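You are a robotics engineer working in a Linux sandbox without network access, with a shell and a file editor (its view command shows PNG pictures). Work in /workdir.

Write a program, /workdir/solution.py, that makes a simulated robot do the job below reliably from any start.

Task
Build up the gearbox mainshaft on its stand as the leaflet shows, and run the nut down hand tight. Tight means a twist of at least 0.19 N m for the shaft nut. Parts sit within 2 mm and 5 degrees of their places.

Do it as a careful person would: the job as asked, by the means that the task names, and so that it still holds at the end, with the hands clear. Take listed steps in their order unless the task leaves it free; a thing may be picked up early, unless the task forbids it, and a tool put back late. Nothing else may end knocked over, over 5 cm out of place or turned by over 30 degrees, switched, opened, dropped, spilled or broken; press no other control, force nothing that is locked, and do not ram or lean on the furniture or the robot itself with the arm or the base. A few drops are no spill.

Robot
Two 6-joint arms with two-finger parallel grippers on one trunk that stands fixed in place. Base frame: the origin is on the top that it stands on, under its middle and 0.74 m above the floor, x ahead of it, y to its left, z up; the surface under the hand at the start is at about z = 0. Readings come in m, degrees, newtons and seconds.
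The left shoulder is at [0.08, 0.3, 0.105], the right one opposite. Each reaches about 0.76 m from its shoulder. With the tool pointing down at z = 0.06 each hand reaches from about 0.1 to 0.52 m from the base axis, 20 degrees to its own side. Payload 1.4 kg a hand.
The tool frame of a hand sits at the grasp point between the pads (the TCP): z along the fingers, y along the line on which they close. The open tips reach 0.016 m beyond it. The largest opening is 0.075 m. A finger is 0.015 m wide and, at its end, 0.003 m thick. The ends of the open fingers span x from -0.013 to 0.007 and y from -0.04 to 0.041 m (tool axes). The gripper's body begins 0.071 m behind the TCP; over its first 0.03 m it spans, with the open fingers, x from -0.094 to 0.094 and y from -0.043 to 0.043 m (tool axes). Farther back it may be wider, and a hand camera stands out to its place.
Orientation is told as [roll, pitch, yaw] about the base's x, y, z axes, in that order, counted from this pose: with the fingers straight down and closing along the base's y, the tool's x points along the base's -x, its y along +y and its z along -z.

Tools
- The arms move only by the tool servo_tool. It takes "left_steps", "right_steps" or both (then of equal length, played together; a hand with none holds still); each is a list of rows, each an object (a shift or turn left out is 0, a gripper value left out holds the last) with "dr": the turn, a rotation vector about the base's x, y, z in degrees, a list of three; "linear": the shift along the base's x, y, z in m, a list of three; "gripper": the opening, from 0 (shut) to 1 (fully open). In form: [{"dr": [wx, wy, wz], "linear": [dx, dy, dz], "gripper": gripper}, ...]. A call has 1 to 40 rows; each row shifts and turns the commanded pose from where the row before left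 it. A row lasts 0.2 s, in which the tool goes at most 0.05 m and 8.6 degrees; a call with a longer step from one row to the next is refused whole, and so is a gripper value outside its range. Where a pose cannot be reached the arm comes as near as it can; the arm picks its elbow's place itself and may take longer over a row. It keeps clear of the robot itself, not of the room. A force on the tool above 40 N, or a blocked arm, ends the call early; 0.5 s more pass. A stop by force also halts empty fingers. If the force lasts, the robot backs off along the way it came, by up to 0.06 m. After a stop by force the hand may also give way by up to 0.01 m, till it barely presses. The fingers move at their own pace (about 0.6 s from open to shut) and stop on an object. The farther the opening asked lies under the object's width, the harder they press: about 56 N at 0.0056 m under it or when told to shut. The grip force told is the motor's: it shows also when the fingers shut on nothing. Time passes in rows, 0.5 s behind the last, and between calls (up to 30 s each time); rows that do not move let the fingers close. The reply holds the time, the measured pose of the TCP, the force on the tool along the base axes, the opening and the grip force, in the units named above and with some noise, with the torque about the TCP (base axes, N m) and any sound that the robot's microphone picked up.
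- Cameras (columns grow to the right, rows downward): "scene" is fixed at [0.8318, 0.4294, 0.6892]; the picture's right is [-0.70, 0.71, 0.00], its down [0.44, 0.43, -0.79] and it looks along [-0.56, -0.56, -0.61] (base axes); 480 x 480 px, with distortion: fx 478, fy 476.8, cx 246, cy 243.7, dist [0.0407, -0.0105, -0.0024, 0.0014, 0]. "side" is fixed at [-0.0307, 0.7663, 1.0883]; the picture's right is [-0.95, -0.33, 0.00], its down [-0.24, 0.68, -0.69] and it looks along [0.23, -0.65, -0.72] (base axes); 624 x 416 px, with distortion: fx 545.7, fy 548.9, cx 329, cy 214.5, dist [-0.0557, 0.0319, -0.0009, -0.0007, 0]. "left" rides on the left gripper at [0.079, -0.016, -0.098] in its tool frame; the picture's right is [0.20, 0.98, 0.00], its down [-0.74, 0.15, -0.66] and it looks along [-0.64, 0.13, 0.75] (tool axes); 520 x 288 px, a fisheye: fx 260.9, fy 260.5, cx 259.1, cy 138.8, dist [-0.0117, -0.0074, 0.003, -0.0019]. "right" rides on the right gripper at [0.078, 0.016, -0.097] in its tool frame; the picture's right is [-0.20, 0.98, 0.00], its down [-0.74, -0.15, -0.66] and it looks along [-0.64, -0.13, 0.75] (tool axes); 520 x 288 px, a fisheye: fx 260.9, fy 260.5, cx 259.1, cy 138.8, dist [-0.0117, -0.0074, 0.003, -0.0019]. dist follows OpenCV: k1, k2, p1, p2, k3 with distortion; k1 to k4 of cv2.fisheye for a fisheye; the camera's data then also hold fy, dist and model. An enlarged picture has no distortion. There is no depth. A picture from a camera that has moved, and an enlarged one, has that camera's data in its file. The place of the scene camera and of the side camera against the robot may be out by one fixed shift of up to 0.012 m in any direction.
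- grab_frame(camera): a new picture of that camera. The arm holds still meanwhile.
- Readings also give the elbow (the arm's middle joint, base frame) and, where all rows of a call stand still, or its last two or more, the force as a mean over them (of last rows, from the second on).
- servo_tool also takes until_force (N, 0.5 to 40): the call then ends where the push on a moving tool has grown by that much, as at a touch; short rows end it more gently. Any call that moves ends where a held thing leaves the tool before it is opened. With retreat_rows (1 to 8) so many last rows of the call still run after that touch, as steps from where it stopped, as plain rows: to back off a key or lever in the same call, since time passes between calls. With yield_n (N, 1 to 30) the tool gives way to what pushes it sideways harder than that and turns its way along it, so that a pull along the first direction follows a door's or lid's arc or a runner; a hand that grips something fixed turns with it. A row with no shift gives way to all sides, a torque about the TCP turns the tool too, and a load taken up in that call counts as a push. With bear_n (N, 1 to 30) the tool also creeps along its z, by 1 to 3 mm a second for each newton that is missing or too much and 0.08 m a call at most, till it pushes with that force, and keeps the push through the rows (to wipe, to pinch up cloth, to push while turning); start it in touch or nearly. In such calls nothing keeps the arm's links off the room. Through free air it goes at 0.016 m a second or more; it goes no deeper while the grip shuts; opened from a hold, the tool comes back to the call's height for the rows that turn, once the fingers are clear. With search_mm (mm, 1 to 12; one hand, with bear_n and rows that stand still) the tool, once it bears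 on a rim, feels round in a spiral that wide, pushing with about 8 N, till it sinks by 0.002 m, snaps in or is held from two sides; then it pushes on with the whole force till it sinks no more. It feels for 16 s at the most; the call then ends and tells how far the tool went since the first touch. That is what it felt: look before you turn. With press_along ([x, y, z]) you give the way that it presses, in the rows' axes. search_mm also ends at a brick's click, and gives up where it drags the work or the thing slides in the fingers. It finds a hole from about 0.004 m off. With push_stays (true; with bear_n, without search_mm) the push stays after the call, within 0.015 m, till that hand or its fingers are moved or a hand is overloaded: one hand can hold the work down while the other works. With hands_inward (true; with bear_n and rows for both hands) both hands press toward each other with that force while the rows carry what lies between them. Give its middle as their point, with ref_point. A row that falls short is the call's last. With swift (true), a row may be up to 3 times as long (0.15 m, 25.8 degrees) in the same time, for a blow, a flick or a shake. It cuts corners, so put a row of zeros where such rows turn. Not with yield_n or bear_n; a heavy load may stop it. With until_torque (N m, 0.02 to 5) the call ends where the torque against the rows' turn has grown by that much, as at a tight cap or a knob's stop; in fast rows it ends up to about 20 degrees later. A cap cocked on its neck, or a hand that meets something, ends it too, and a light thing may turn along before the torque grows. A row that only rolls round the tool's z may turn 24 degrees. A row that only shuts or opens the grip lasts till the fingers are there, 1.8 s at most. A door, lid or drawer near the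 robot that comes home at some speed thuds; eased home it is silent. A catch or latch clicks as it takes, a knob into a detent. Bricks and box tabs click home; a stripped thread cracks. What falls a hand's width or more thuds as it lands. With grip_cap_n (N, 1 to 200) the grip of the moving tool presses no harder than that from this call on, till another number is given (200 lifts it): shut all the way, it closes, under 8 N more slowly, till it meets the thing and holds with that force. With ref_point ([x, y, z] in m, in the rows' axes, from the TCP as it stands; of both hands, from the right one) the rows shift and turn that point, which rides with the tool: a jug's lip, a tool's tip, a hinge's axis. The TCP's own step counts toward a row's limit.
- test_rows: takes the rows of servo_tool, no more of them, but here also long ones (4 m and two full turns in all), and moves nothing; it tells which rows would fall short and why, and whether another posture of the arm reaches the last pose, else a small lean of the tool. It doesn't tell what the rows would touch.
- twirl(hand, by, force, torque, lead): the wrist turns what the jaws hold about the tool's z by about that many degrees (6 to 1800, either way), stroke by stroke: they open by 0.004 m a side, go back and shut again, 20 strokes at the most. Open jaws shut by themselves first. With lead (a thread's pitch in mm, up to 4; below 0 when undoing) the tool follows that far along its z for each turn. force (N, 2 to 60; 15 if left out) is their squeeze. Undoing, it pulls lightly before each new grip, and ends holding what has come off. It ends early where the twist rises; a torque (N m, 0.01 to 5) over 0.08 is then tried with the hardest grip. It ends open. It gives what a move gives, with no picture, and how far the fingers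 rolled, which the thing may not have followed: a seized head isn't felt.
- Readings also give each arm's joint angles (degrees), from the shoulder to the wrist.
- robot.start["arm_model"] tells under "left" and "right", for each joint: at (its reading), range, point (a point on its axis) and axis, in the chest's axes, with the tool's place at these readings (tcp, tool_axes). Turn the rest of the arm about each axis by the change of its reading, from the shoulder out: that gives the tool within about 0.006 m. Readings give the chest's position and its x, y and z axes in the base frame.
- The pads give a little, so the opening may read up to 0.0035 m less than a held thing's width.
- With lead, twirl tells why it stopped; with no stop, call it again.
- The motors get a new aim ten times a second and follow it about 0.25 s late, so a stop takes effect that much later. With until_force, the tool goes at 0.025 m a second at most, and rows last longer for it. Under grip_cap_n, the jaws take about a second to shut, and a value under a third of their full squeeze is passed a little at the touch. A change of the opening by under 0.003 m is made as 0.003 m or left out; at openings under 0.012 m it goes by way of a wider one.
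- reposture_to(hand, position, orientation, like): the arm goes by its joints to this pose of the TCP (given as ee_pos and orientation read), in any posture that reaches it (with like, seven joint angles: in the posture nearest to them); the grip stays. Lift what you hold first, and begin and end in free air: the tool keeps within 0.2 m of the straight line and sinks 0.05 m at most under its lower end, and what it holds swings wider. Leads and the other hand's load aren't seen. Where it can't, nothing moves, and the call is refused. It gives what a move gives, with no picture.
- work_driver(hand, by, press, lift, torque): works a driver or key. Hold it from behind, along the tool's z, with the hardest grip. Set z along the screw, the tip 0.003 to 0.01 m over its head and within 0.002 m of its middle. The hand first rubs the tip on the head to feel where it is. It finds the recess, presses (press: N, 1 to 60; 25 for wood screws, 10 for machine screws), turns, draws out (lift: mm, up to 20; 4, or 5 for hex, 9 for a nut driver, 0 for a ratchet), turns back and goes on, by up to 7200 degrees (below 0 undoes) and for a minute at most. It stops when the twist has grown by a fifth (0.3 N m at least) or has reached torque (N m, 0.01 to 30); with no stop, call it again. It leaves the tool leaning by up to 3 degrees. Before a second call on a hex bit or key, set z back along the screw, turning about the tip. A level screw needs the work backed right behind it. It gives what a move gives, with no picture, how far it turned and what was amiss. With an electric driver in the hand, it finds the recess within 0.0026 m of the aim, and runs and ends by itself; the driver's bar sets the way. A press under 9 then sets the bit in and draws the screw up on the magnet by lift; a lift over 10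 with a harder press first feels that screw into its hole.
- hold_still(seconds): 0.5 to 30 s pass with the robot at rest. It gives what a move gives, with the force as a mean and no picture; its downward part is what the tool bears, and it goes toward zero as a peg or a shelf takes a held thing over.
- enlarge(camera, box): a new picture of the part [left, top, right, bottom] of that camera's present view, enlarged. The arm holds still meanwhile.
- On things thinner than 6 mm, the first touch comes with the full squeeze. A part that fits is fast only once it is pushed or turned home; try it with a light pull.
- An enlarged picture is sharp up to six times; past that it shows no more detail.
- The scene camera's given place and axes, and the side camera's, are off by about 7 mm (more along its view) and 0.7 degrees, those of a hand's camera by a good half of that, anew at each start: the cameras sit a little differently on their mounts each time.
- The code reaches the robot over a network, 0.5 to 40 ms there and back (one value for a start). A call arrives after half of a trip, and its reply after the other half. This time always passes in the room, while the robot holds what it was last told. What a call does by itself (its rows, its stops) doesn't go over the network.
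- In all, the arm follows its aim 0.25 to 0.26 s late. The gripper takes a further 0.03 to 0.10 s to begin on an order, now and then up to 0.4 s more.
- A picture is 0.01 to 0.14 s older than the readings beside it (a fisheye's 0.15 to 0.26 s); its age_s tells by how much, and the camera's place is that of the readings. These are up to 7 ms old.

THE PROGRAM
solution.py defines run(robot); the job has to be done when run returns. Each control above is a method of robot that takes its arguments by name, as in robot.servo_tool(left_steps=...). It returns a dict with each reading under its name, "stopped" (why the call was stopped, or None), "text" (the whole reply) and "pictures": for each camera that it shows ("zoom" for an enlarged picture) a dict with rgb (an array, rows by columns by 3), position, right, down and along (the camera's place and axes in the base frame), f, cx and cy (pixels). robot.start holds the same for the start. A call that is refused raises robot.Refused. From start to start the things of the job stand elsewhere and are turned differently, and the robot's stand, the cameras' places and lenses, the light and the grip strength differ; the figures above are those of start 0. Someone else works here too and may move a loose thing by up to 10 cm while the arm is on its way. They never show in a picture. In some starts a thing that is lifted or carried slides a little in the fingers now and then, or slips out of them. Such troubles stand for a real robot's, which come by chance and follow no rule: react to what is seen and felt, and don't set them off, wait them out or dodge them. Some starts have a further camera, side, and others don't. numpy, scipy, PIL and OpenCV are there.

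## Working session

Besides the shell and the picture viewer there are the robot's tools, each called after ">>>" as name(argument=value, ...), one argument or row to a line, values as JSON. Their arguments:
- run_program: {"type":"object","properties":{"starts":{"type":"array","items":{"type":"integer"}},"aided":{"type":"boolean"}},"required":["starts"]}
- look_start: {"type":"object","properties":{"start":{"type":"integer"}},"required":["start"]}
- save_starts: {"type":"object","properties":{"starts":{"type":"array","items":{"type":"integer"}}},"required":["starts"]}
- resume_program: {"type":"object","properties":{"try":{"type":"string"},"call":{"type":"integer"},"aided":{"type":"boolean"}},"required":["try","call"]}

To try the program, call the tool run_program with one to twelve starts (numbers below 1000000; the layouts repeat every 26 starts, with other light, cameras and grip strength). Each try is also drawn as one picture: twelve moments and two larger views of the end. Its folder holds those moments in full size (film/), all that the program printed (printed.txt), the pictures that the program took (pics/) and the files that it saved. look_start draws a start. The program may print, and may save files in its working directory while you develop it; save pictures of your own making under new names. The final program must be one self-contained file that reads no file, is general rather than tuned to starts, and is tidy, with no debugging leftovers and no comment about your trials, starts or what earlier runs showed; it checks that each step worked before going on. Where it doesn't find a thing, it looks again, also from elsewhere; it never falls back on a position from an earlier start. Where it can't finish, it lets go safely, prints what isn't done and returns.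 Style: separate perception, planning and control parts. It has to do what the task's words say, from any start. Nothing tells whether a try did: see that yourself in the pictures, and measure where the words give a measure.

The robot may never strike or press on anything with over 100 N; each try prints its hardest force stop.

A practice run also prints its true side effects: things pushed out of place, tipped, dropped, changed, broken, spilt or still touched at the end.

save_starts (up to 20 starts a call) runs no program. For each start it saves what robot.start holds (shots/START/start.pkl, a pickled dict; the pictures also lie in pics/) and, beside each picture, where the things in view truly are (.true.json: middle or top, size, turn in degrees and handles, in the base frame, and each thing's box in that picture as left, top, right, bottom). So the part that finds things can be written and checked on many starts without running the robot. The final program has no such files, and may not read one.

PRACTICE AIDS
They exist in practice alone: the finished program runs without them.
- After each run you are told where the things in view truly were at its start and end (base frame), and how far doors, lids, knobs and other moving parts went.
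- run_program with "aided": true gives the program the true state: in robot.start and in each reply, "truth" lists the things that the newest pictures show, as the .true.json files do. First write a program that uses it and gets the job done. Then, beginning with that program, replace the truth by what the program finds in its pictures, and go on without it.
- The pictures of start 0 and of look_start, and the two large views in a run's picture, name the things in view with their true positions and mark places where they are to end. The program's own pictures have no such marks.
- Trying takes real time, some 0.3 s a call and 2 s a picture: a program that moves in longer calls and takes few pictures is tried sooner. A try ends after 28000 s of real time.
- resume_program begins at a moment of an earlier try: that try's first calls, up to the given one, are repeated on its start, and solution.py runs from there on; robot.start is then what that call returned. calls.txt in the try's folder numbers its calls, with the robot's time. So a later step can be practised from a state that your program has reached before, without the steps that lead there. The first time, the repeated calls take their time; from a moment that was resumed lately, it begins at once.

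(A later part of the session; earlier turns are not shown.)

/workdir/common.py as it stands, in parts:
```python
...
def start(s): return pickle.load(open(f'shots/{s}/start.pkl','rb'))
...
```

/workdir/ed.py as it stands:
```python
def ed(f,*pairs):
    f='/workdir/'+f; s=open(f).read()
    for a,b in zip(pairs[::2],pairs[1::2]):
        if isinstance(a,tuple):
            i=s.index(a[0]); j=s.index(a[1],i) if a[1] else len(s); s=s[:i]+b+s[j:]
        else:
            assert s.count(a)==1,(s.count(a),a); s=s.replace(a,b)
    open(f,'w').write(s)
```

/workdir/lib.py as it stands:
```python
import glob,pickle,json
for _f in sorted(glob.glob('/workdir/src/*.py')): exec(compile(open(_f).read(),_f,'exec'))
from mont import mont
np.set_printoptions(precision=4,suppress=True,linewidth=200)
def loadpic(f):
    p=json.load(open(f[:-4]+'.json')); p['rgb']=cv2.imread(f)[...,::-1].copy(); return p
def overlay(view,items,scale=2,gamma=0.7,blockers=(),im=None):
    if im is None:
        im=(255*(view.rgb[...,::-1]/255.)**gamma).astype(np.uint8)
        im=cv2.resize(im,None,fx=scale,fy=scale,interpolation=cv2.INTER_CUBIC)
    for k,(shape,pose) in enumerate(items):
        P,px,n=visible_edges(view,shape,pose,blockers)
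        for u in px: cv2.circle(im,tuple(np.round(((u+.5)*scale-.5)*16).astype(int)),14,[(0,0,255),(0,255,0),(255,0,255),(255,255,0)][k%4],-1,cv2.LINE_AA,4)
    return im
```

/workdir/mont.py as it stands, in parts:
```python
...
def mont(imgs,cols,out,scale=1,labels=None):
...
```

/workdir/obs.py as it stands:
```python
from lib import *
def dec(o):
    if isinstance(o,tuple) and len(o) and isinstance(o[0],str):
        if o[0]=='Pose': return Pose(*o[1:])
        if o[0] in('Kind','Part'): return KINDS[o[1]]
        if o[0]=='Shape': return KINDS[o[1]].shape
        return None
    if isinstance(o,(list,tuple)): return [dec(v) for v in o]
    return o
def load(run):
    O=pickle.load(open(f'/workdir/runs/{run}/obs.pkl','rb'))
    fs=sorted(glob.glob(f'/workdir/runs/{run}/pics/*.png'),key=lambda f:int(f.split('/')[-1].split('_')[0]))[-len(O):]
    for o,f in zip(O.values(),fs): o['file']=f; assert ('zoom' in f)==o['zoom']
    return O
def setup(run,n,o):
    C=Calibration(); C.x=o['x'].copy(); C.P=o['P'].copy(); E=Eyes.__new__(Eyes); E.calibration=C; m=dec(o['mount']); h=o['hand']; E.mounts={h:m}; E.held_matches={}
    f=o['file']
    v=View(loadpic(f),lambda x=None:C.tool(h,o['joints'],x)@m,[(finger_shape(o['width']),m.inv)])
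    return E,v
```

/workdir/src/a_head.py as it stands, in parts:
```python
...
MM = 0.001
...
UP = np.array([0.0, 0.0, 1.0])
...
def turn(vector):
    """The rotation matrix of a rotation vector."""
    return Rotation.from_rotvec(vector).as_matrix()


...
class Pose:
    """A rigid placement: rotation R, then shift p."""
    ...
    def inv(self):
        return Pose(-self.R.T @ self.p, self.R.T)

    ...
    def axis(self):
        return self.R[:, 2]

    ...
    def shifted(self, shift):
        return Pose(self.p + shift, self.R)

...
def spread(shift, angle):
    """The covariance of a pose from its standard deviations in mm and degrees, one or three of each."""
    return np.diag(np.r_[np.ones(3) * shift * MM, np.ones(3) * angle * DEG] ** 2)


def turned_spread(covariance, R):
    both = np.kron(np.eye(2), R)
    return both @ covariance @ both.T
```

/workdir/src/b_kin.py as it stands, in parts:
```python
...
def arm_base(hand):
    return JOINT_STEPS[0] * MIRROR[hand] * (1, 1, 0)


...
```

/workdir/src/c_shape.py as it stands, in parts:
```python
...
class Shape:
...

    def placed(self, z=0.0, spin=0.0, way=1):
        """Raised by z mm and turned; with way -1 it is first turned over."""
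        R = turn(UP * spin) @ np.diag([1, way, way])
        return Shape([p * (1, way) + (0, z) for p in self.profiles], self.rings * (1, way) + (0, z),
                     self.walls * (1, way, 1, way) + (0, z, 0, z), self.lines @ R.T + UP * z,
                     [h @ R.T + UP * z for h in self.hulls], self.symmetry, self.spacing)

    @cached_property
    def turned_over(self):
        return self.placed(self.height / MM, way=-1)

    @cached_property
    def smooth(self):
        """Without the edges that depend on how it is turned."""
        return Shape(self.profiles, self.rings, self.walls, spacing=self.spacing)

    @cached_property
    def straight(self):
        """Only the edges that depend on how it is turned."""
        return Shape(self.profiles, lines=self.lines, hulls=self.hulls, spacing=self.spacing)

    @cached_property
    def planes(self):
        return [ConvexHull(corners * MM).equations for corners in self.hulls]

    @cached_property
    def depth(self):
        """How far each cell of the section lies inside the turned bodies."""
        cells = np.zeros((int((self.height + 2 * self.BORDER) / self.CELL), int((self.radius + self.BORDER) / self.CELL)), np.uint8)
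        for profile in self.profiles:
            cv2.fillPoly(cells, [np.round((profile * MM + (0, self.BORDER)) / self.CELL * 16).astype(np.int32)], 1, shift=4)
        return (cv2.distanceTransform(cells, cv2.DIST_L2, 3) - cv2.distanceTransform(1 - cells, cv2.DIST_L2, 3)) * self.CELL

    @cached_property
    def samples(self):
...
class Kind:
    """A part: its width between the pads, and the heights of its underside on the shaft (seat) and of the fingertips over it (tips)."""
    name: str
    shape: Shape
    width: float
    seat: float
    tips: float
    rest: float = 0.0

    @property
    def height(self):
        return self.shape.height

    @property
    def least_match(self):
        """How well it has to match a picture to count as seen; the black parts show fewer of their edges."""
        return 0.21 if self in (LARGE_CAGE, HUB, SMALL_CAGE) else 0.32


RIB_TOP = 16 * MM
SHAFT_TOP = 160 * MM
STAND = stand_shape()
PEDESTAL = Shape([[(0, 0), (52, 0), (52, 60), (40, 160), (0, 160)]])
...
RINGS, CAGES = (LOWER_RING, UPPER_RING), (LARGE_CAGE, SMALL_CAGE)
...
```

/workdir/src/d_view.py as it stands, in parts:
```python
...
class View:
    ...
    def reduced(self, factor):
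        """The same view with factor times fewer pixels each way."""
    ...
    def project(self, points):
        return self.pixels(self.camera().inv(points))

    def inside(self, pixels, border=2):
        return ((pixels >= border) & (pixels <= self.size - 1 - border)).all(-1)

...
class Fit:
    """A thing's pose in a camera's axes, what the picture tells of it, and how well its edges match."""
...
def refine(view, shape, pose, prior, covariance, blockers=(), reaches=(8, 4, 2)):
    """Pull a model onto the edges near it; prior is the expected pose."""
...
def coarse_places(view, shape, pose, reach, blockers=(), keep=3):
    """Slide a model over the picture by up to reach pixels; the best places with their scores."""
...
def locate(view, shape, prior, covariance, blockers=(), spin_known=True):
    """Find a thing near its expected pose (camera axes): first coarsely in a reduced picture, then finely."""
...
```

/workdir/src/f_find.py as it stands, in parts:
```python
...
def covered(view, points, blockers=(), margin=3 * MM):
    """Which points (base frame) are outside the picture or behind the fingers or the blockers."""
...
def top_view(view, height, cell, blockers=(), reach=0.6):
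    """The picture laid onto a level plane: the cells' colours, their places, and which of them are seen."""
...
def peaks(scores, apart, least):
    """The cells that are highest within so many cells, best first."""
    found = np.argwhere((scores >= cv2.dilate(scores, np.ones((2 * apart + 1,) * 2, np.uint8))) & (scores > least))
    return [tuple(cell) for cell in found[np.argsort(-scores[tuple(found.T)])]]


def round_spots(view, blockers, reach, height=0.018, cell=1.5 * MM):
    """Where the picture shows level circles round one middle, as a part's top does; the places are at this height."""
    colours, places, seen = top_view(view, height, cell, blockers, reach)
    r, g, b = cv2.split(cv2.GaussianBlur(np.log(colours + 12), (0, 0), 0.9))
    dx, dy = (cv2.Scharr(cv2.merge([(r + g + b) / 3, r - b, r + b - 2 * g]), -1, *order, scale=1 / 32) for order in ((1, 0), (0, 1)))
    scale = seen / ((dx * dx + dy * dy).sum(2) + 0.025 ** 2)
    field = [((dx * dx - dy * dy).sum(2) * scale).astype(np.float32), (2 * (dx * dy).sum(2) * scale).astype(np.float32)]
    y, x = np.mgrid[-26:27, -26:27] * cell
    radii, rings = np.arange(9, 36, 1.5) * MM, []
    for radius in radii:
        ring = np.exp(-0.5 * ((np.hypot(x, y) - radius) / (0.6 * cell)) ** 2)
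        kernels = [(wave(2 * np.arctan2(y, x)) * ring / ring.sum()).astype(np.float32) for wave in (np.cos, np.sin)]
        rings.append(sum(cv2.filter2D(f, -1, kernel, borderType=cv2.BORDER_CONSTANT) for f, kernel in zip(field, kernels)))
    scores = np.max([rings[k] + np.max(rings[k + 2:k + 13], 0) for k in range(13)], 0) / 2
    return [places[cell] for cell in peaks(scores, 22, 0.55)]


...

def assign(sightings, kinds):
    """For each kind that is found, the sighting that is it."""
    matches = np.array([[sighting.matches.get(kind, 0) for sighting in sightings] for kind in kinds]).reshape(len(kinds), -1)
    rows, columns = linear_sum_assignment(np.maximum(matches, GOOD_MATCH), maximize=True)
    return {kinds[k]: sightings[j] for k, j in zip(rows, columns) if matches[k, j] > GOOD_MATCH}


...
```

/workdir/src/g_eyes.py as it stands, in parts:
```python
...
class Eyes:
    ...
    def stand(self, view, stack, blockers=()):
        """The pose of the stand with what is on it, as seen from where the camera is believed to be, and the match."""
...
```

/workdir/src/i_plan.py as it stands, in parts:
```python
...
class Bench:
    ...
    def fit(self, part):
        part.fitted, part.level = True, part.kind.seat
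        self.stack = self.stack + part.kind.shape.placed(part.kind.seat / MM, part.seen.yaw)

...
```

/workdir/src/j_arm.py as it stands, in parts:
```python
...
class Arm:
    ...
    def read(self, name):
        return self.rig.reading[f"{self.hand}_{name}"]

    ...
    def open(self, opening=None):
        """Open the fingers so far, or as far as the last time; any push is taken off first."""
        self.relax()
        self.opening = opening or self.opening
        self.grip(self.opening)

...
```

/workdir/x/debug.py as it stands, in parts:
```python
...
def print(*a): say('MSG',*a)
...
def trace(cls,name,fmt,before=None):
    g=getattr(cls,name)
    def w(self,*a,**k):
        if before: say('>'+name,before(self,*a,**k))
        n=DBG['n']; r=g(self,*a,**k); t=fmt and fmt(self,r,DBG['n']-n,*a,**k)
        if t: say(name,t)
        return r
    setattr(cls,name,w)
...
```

```bash
cd /workdir && cat src/b_kin.py; cat fake.py; ls x
```

```text
# ======================================================================================
# The robot's build
# ======================================================================================
JOINT_RANGE = np.array([[-148, 173], [-88, 118], [2, 175], [-88, 88], [2, 178], [-118, 118]]) * DEG
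JOINT_AXES = (2, 1, 1, 1, 0, 1)
JOINT_STEPS = np.array([[0.06, -0.3, 0.105], [0.02, 0, 0], [0, 0, 0.264], [-0.06, 0, 0.245], [0, 0, 0.074], [0, 0, 0]])
TOOL_ON_WRIST = Pose([0.044, 0.1663, 0], [[1, 0, 0], [0, 0, 1], [0, -1, 0]])
FINGERS_DOWN = np.diag([-1.0, 1.0, -1.0])
MIRROR = {"right": np.ones(3), "left": np.array([1.0, -1.0, 1.0])}
JOINT_STIFFNESS = np.array([80, 80, 80, 10, 10, 10.0])
FULL_OPENING = 0.075
FINGER_BALLS = 14


def link_frames(hand, joints):
    """Origins (..., 7, 3) and axes (..., 7, 3, 3) of the six links and the tool."""
    joints = np.asarray(joints, float)
    R, p = np.broadcast_to(np.eye(3), joints.shape[:-1] + (3, 3)), 0
    origins, axes = [], []
    for k, (axis, step) in enumerate(zip(JOINT_AXES, JOINT_STEPS)):
        p = p + R @ step
        i, j = (axis + 1) % 3, (axis + 2) % 3
        local = np.zeros(R.shape)
        local[..., axis, axis] = 1
        local[..., i, i] = local[..., j, j] = np.cos(joints[..., k])
        local[..., j, i] = np.sin(joints[..., k])
        local[..., i, j] = -local[..., j, i]
        R = R @ local
        origins.append(p)
        axes.append(R)
    flip = MIRROR[hand]
    return (np.stack(origins + [p + R @ TOOL_ON_WRIST.p], -2) * flip,
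            np.stack(axes + [R @ TOOL_ON_WRIST.R], -3) * np.outer(flip, flip))


def forward(hand, joints):
    origins, axes = link_frames(hand, joints)
    return Pose(origins[6], axes[6])


def inverse(hand, tool):
    """The joint angles for a tool pose, or None beyond the arm's length."""
    flip = MIRROR[hand]
    wrist = Pose(tool.p * flip, tool.R * np.outer(flip, flip)) @ TOOL_ON_WRIST.inv
    reach = wrist.p - JOINT_STEPS[0]
    waist = np.arctan2(reach[1], reach[0])
    Q = turn(-waist * UP) @ wrist.R
    pitch = np.arctan2(Q[0, 1], Q[2, 1])
    x = np.hypot(reach[0], reach[1]) - JOINT_STEPS[1, 0] - JOINT_STEPS[4, 2] * np.sin(pitch)
    z = reach[2] - JOINT_STEPS[4, 2] * np.cos(pitch)
    upper, lower = np.linalg.norm(JOINT_STEPS[2:4], axis=1)
    cosine = (x * x + z * z - upper ** 2 - lower ** 2) / (2 * upper * lower)
    if abs(cosine) > 1:
        return None
    bend = np.arccos(cosine)
    shoulder = np.arctan2(x, z) - np.arctan2(lower * np.sin(bend), upper + lower * cosine)
    elbow = bend - np.arctan2(JOINT_STEPS[3, 0], JOINT_STEPS[3, 2])
    return np.array([waist, shoulder, elbow, wrap(pitch - shoulder - elbow), np.arccos(np.clip(Q[1, 1], -1, 1)),
                     np.arctan2(Q[1, 0], -Q[1, 2])])


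def joint_room(joints):
    """How far the joints are from their stops, and the elbow from being stretched."""
    if joints is None:
        return -np.pi
    return min((joints - JOINT_RANGE[:, 0]).min(), (JOINT_RANGE[:, 1] - joints).min(), joints[2] - 30 * DEG)


def tool_jacobian(hand, joints):
    origins, axes = link_frames(hand, joints)
    spin = np.array([axes[k][:, axis] * MIRROR[hand][axis] for k, axis in enumerate(JOINT_AXES)]) * MIRROR[hand][1]
    return np.hstack([np.cross(spin, origins[6] - origins[:6]), spin]).T


def joint_lead(hand, joints, point, force):
    """How far the soft joints' aims must lie beyond them for this force at a point of the tool."""
    return tool_jacobian(hand, joints).T @ np.r_[force, np.cross(forward(hand, joints).R @ point, force)] / JOINT_STIFFNESS


def arm_base(hand):
    return JOINT_STEPS[0] * MIRROR[hand] * (1, 1, 0)


def bearing(hand, point):
    way = point - arm_base(hand)
    return np.arctan2(way[1], way[0])


def attitude(facing, lean):
    """Tool axes with level jaws, the fingers leaning from straight down toward the facing direction."""
    return turn(UP * facing) @ turn([0, -lean, 0]) @ FINGERS_DOWN


def facing_of(tool):
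    return np.arctan2(-tool.R[0, 1], tool.R[1, 1])


def camera_mount(hand):
    """Where the hand's camera should sit, in the tool's axes."""
    s = MIRROR[hand][1]
    axes = np.array([[-s * 0.2030, 0.9792, 0], [-0.7378, -s * 0.1530, -0.6574], [-0.6438, -s * 0.1335, 0.7535]]).T
    return Pose([0.0786, s * 0.01635, -0.0985], Rotation.from_matrix(axes).as_matrix())


def body_balls(hand, opening, load=()):
    """Balls (link, x, y, z, radius) that enclose an arm, its hand and what the hand holds."""
    side, half = MIRROR[hand][1], opening / 2 / MM
    finger = [(2, 2, 10, 5), (-4, 2, 9, 5), (-4, 3, -2, 10), (-12, 6, -20, 17), (-8, 11, -46, 17), (-38, 9, -44, 18), (-70, 9, -56, 19)]
    balls = [(6, x, s * (half + y), z, r) for x, y, z, r in finger for s in (1, -1)]
    balls += [(6, x, y, -88, 25) for x in (-24, -66) for y in (-24, 24)]
    balls += [(6, -44, 0, -130, 42), (6, 87, 17 * side, -111, 22), (6, 55, 13 * side, -120, 13), (6, 25, 9 * side, -124, 13)]
    balls += [(4, 0, 0, 0, 44), (3, -60, 0, 74, 46), (3, -10, 0, 10, 50)]
    balls += [(2, -60, 0, z, 38) for z in (60, 120, 180)] + [(2, 0, 0, 0, 56)] + [(1, 0, 0, z, 42) for z in (130, 200)]
    return np.vstack([np.array(balls, float) * (1, MM, MM, MM, MM)] + [(6, *ball) for ball in load])


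def place_balls(hand, joints, balls):
    origins, axes = link_frames(hand, joints)
    link = balls[:, 0].astype(int)
    return origins[..., link, :] + np.einsum("...kij,kj->...ki", axes[..., link, :, :], balls[:, 1:4])


from lib import *
from common import truth,start
ST=pickle.load(open('/workdir/stands.pkl','rb')); ST[23]=np.array([.30,0,0]); ST[22]=np.array([.30,-.1,0])
NM={'synchro ring down':LOWER_RING,'synchro ring up':UPPER_RING,**{k.name:k for k in KINDS}}
class FA:
    def __init__(s,hand): s.hand=hand; s.pose=raised_pose(hand,0); s.width=.075
def world(s):
    C=Calibration(); C.guess_stand(Pose(ST[s%26],turn(UP*(45*DEG if s%26==15 else 0)))); B=Bench(C); B.stand_found=True; B.unseen=0
    T={}
    for q in (s%26+26,s%26):
        if q<40: T.update(truth(q))
    for n,t in T.items():
        P=Pose((*t['centre'][:2],0),turn(UP*t['yaw']*DEG))
        if n in NM: B.parts[NM[n]].lies_at(P.shifted(UP*NM[n].rest),.005)
        elif n=='leaflet': B.leaflet=P
        elif n=='parts board': B.board=P
    PL=Planner(B,{h:FA(h) for h in HANDS}); PL.choose_parking()
    for h in HANDS: PL.arms[h].pose=PL.parking[h]
    return B,PL
aided.py
all.py
debug.py
fric.py
k_job_old.txt
nut.py
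self.py
stand.py
stiff.py
survey.py
table.py
```

```bash
cd /workdir && cat > t47.py <<'E'
from obs import *
import sys
out=[]
for run,P,n0 in (('028_start82',(.281,.167,.008),127),('028_start81',(.426,-.217,.016),166),('027_start60',(.166,-.09,.014),None)):
    O=load(run); got=[]
    if n0 is None:
        import re
        n0=int(re.findall(r'#(\d+) STOP[^\n]*left the tool',open(f'runs/{run}/trace.txt').read())[-1])
    for n,o in O.items():
        if n<n0 or o['zoom']: continue
        E,v=setup(run,n,o); u=v.project(np.array(P)); d=np.linalg.norm(v.camera().p-P)
        if v.inside(u,20) and not covered(v,np.array([P]))[0]: got.append((n,d,v,u))
    for n,d,v,u in got[:4]:
        im=v.rgb[...,::-1].copy(); cv2.circle(im,tuple(map(int,u)),45,(0,0,255),1); im=im[::-1,::-1].copy(); cv2.putText(im,f'{run} {n} {d:.2f}',(3,14),0,.5,(0,255,255),1); out.append(im)
mont(out,3,'v/a.png')
E
python3 t47.py
```

```text
(no output)
```

View /workdir/v/a.png

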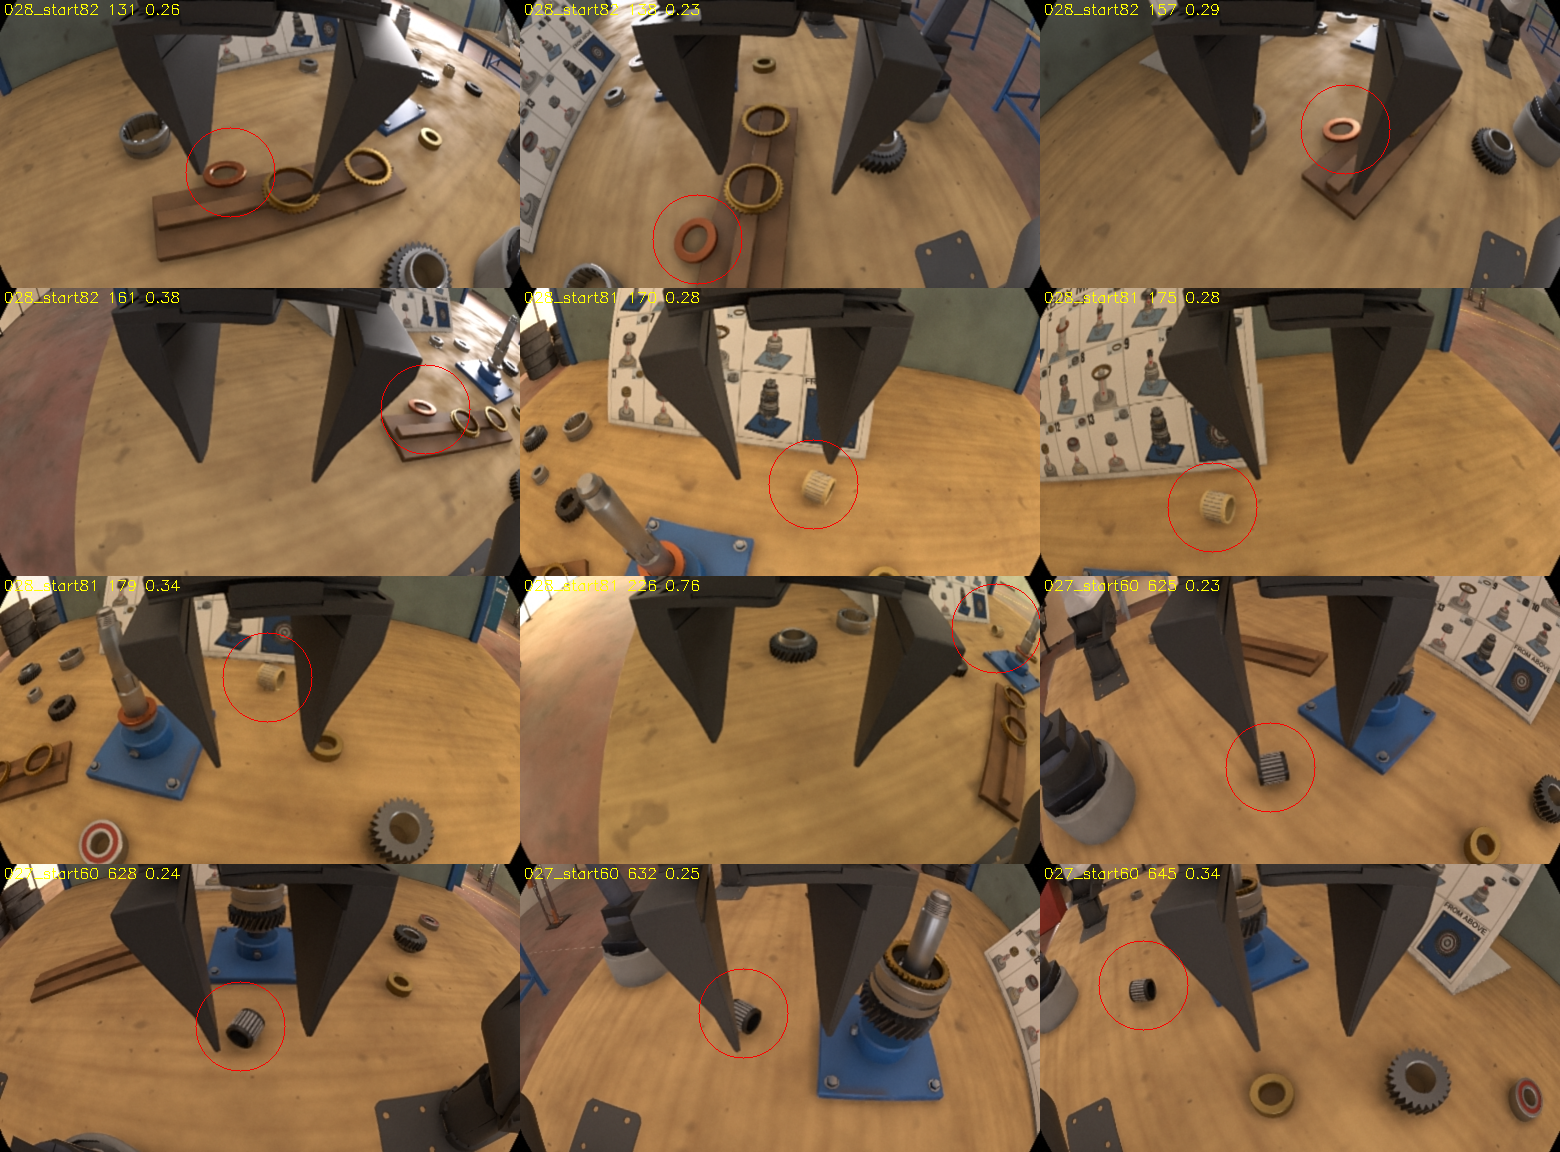

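```bash
cd /workdir && cp -r src src_028 && cat > e4.py <<'E'
from ed import ed
ed('src/c_shape.py',
'''    @cached_property
    def planes(self):''','''    @cached_property
    def corners(self):
        """The corners (r, z) of its section, teeth and all."""
        ends = self.lines.reshape(-1, 3)
        return np.vstack(self.profiles + [np.c_[np.hypot(ends[:, 0], ends[:, 1]), ends[:, 2]]]) * MM

    @cached_property
    def waist(self):
        """The height of the middle of its widest part."""
        r, z = self.corners.T
        return (z[r > r.max() - MM].min() + z[r > r.max() - MM].max()) / 2

    def span(self, pose):
        """The heights of its lowest and of its highest point at this pose."""
        r, z = self.corners.T
        aside, along = r * np.hypot(*pose.axis[:2]), pose.p[2] + z * pose.axis[2]
        return (along - aside).min(), (along + aside).max()

    @cached_property
    def planes(self):''',
'''    @property
    def least_match(self):''','''    @property
    def reversible(self):
        """Whether it is the same either way up."""
        return self not in (LARGE_GEAR, SMALL_GEAR, NUT, *RINGS)

    def middle(self, pose):
        return pose(UP * self.height / 2)

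    def turned_over(self, pose):
        return pose @ Pose(UP * self.height, turn((np.pi, 0, 0)))

    @property
    def least_match(self):''')
ed('src/f_find.py',
('def round_spots','    y, x = np.mgrid[-26'),'''def level_edges(view, blockers, reach, height, cell):
    """The edges of the picture laid onto a level plane: their strengths up to 1, the same times the cosine and the sine
    of twice their direction, and the cells' places."""
    colours, places, seen = top_view(view, height, cell, blockers, reach)
    r, g, b = cv2.split(cv2.GaussianBlur(np.log(colours + 12), (0, 0), 0.9))
    dx, dy = (cv2.Scharr(cv2.merge([(r + g + b) / 3, r - b, r + b - 2 * g]), -1, *order, scale=1 / 32) for order in ((1, 0), (0, 1)))
    scale = seen / ((dx * dx + dy * dy).sum(2) + 0.025 ** 2)
    return *((field.sum(2) * scale).astype(np.float32) for field in (dx * dx + dy * dy, dx * dx - dy * dy, 2 * dx * dy)), places


def busy_spots(view, blockers, reach, radius, height=0.016, cell=1.5 * MM):
    """Where the picture shows edges of all directions within this radius, as a part does however it lies; likeliest first."""
    *fields, places = level_edges(view, blockers, reach, height, cell)
    strength, cosine, sine = (cv2.GaussianBlur(field, (0, 0), 0.65 * radius / cell) for field in fields)
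    return [places[cell] for cell in peaks(strength - np.hypot(cosine, sine), 14, 0.12)]


def round_spots(view, blockers, reach, height=0.018, cell=1.5 * MM):
    """Where the picture shows level circles round one middle, as a part's top does; the places are at this height."""
    _, *field, places = level_edges(view, blockers, reach, height, cell)
''',
'''def assign(sightings''','''def tumbled(view, kind, place, blockers=()):
    """Try a part in all attitudes on the spot at this place; its best pose, and the match."""
    camera, shape = view.camera(), kind.shape
    way = place - camera.p
    blockers = view.blockers + [(other, camera.inv @ pose) for other, pose in blockers]
    scale = view.focal[0] / np.linalg.norm(way)
    small, starts = view.reduced(scale * shape.radius / 22), []
    for k in range(120 if kind.reversible else 220):
        pose = Pose(R=Rotation.from_euler("yz", (np.arccos(1 - k / 109.5), 2.4 * k)).as_matrix())
        middle = place + way * (kind.middle(pose)[2] - shape.span(pose)[0] + 2 * MM - place[2]) / way[2]
        starts += coarse_places(small, shape.smooth, camera.inv @ pose.shifted(middle - kind.middle(pose)),
                                0.018 * scale * small.focal[0] / view.focal[0], blockers, 1)
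    doubt = spread(2, 7)
    doubt[:3, :3] += np.outer(way, way) * (4 * MM / way[2]) ** 2
    doubt = turned_spread(doubt, camera.R.T)

    def merit(fit):
        return fit.score * fit.count / (fit.count + 30)

    fits = [refine(small, shape.smooth, pose, pose, doubt, blockers, (4, 3, 2, 2)) for _, pose in sorted(starts, key=lambda start: -start[0])[:24]]
    fits = [locate(view, shape, fit.pose, doubt / 4, blockers, False) for fit in sorted(fits, key=merit, reverse=True)[:5]]
    best = max(fits, key=merit, default=Fit(Pose(), 0, 0.0, 0))
    return camera @ best.pose, merit(best)


def assign(sightings''')
E
python3 e4.py && cat > t48.py <<'E'
from obs import *
import sys,time,re
out=[]
for run,P,n0,kind in (('028_start82',(.281,.167,.008),127,WASHER),('028_start81',(.426,-.217,.016),166,LARGE_CAGE),('027_start60',(.166,-.09,.014),None,SMALL_CAGE)):
    O=load(run); got=[]
    if n0 is None: n0=int(re.findall(r'#(\d+) STOP[^\n]*left the tool',open(f'runs/{run}/trace.txt').read())[-1])
    for n,o in O.items():
        if n<n0 or o['zoom']: continue
        E,v=setup(run,n,o); u=v.project(np.array(P)); d=np.linalg.norm(v.camera().p-P)
        if d<.4 and v.inside(u,20) and not covered(v,np.array([P]))[0]: got.append((n,d,v,u,E))
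    for n,d,v,u,E in got[:4]:
        bl=[(STAND,E.calibration.stand())]+[(PEDESTAL, Pose(place)) for place in (arm_base("left"), arm_base("right"), np.zeros(3))]
        S=busy_spots(v,bl,.42,kind.shape.radius)
        *F,pl=level_edges(v,bl,.42,.016,.0015); s,c,si=(cv2.GaussianBlur(f,(0,0),.65*kind.shape.radius/.0015) for f in F); sc=s-np.hypot(c,si)
        im=overlay(v,[],1)
        res=[]
        for p in S:
            i=np.unravel_index(np.linalg.norm(pl-p,axis=-1).argmin(),sc.shape)
            t=time.time(); pose,m=tumbled(v,kind,p,bl); hit=np.linalg.norm((p-P)[:2])<.03
            res.append('%s%.2f/%.2f'%('*' if hit else '',sc[i],m))
            if hit: print('   ',kind.middle(pose)/MM,pose.axis,np.array(kind.shape.span(pose))/MM,'%.1fs'%(time.time()-t)); im=overlay(v,[(kind.shape,v.camera().inv@pose)],1,im=im)
            cv2.circle(im,tuple(map(int,v.project(p))),25,(0,255,0),1)
        print(run,n,res)
        im=im[::-1,::-1].copy(); cv2.putText(im,f'{run} {n} {d:.2f}',(3,14),0,.5,(0,255,255),1); out.append(im)
mont(out,3,'v/a.png')
E
python3 t48.py
```

```text
028_start82 131 ['0.82/0.76', '0.76/0.48', '0.72/0.43', '0.70/0.53', '0.65/0.53', '0.54/0.67', '0.20/0.39', '0.17/0.16', '0.14/0.20']
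    [282.5016 167.1389   6.7167] [ 0.2481 -0.0815  0.9653] [-1.0234 14.4567] 0.7s
028_start82 138 ['0.77/0.36', '0.75/0.48', '0.71/0.45', '0.70/0.31', '*0.66/0.62', '0.65/0.32', '0.49/0.73', '0.47/0.73', '0.41/0.73', '0.36/0.65', '0.36/0.63', '0.33/0.42', '0.32/0.28', '0.25/0.42', '0.21/0.27', '0.17/0.62', '0.16/0.10', '0.13/0.08']
    [283.4054 169.5628   8.1828] [ 0.2489 -0.0618  0.9666] [ 0.5347 15.8309] 0.7s
028_start82 157 ['0.79/0.47', '0.68/0.37', '*0.66/0.58', '0.51/0.55', '0.50/0.63', '0.37/0.66', '0.31/0.40', '0.28/0.24', '0.24/0.66', '0.24/0.69', '0.23/0.11', '0.21/0.12', '0.19/0.17', '0.17/0.17', '0.17/0.32', '0.16/0.47', '0.14/0.53', '0.12/0.06']
028_start82 161 ['0.86/0.48', '0.73/0.70', '0.51/0.55', '0.33/0.64', '0.33/0.46', '0.23/0.59', '0.23/0.14', '0.22/0.11', '0.19/0.17', '0.16/0.23', '0.15/0.61', '0.13/0.07']
    [ 418.8917 -221.4382   19.5253] [-0.2784 -0.9552 -0.1007] [ 2.7046 36.346 ] 0.7s
028_start81 170 ['0.82/0.50', '0.79/0.65', '0.74/0.53', '0.69/0.62', '*0.68/0.45', '0.57/0.73', '0.40/0.65', '0.36/0.59', '0.34/0.49', '0.33/0.64', '0.31/0.13', '0.27/0.20', '0.24/0.55', '0.23/0.55', '0.20/0.51', '0.17/0.14', '0.17/0.12', '0.16/0.35', '0.16/0.15', '0.12/0.19']
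    [ 421.2821 -223.9424   21.173 ] [-0.3153 -0.9449 -0.0886] [ 4.4968 37.8492] 0.7s
028_start81 175 ['0.69/0.57', '*0.67/0.37', '0.64/0.62', '0.46/0.47', '0.33/0.20', '0.30/0.13', '0.25/0.57', '0.21/0.19', '0.20/0.11', '0.17/0.09', '0.16/0.12', '0.16/0.62', '0.15/0.11', '0.14/0.05', '0.14/0.10', '0.13/0.11', '0.13/0.10', '0.12/0.24', '0.12/0.34']
    [ 399.4596 -225.4124   34.3754] [ 0.522  -0.1474  0.8401] [14.5049 54.2458] 0.9s
    [ 445.1998 -225.4937   25.9374] [ 0.4705 -0.0079  0.8824] [ 6.5495 45.3253] 0.7s
028_start81 179 ['0.87/0.44', '0.82/0.49', '0.79/0.47', '0.78/0.55', '0.75/0.53', '0.69/0.29', '0.68/0.48', '0.63/0.56', '0.63/0.31', '*0.61/0.49', '*0.59/0.58', '0.46/0.63', '0.25/0.20', '0.22/0.53', '0.21/0.21', '0.19/0.16', '0.17/0.17', '0.15/0.25', '0.14/0.21', '0.13/0.17', '0.12/0.19']
    [ 443.6433 -217.5183   36.5695] [0.285  0.3388 0.8966] [17.3974 55.7416] 0.8s
028_start81 289 ['0.87/0.42', '0.77/0.31', '0.77/0.53', '0.74/0.48', '0.72/0.52', '0.69/0.32', '0.59/0.63', '*0.59/0.58', '0.57/0.49', '0.37/0.72', '0.30/0.20', '0.19/0.30', '0.18/0.25', '0.16/0.17', '0.16/0.17', '0.14/0.09', '0.13/0.12', '0.13/0.11', '0.13/0.51', '0.12/0.19', '0.12/0.42']
    [166.3879 -93.7363  15.7665] [ 0.8579 -0.506   0.0885] [ 1.172 30.361] 0.7s
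027_start60 625 ['0.91/0.39', '0.83/0.28', '0.81/0.50', '0.70/0.58', '0.68/0.67', '0.67/0.51', '*0.61/0.60', '0.42/0.51', '0.31/0.59', '0.29/0.38', '0.23/0.49', '0.22/0.56', '0.20/0.60', '0.20/0.26', '0.17/0.61', '0.16/0.48', '0.15/0.10', '0.15/0.51', '0.15/0.54', '0.13/0.03', '0.12/0.29']
    [162.4187 -95.266   15.0799] [ 0.8662 -0.4974  0.0473] [ 0.9584 29.2014] 0.7s
027_start60 628 ['0.82/0.36', '*0.82/0.54', '0.69/0.48', '0.60/0.60', '0.48/0.55', '0.44/0.42', '0.43/0.49', '0.42/0.62', '0.41/0.51', '0.39/0.58', '0.32/0.25', '0.28/0.53', '0.27/0.21', '0.26/0.63', '0.24/0.27', '0.24/0.13', '0.20/0.11', '0.19/0.10', '0.16/0.21', '0.15/0.62']
    [169.5008 -96.7366  16.1532] [0.3623 0.7376 0.5698] [-2.0474 34.3537] 0.6s
027_start60 632 ['0.72/0.45', '0.71/0.53', '*0.57/0.61', '0.51/0.52', '0.50/0.55', '0.49/0.54', '0.34/0.45', '0.29/0.58', '0.28/0.10', '0.26/0.53', '0.26/0.65', '0.26/0.44', '0.25/0.52', '0.23/0.18', '0.22/0.43', '0.22/0.64', '0.21/0.52', '0.21/0.55', '0.18/0.54', '0.18/0.29', '0.17/0.10', '0.17/0.42', '0.16/0.42', '0.15/0.52']
    [ 167.1143 -108.6234   19.2848] [0.2891 0.5532 0.7813] [ 1.045  37.5246] 0.8s
027_start60 645 ['0.90/0.49', '0.81/0.61', '0.80/0.33', '0.76/0.55', '0.75/0.54', '0.69/0.31', '0.63/0.61', '*0.63/0.57', '0.49/0.58', '0.31/0.22', '0.26/0.53', '0.26/0.50', '0.25/0.51', '0.23/0.67', '0.22/0.50', '0.20/0.16', '0.20/0.25', '0.18/0.53', '0.18/0.35', '0.16/0.24', '0.15/0.52', '0.15/0.08', '0.13/0.48', '0.13/0.28', '0.12/0.06', '0.12/0.63']
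```

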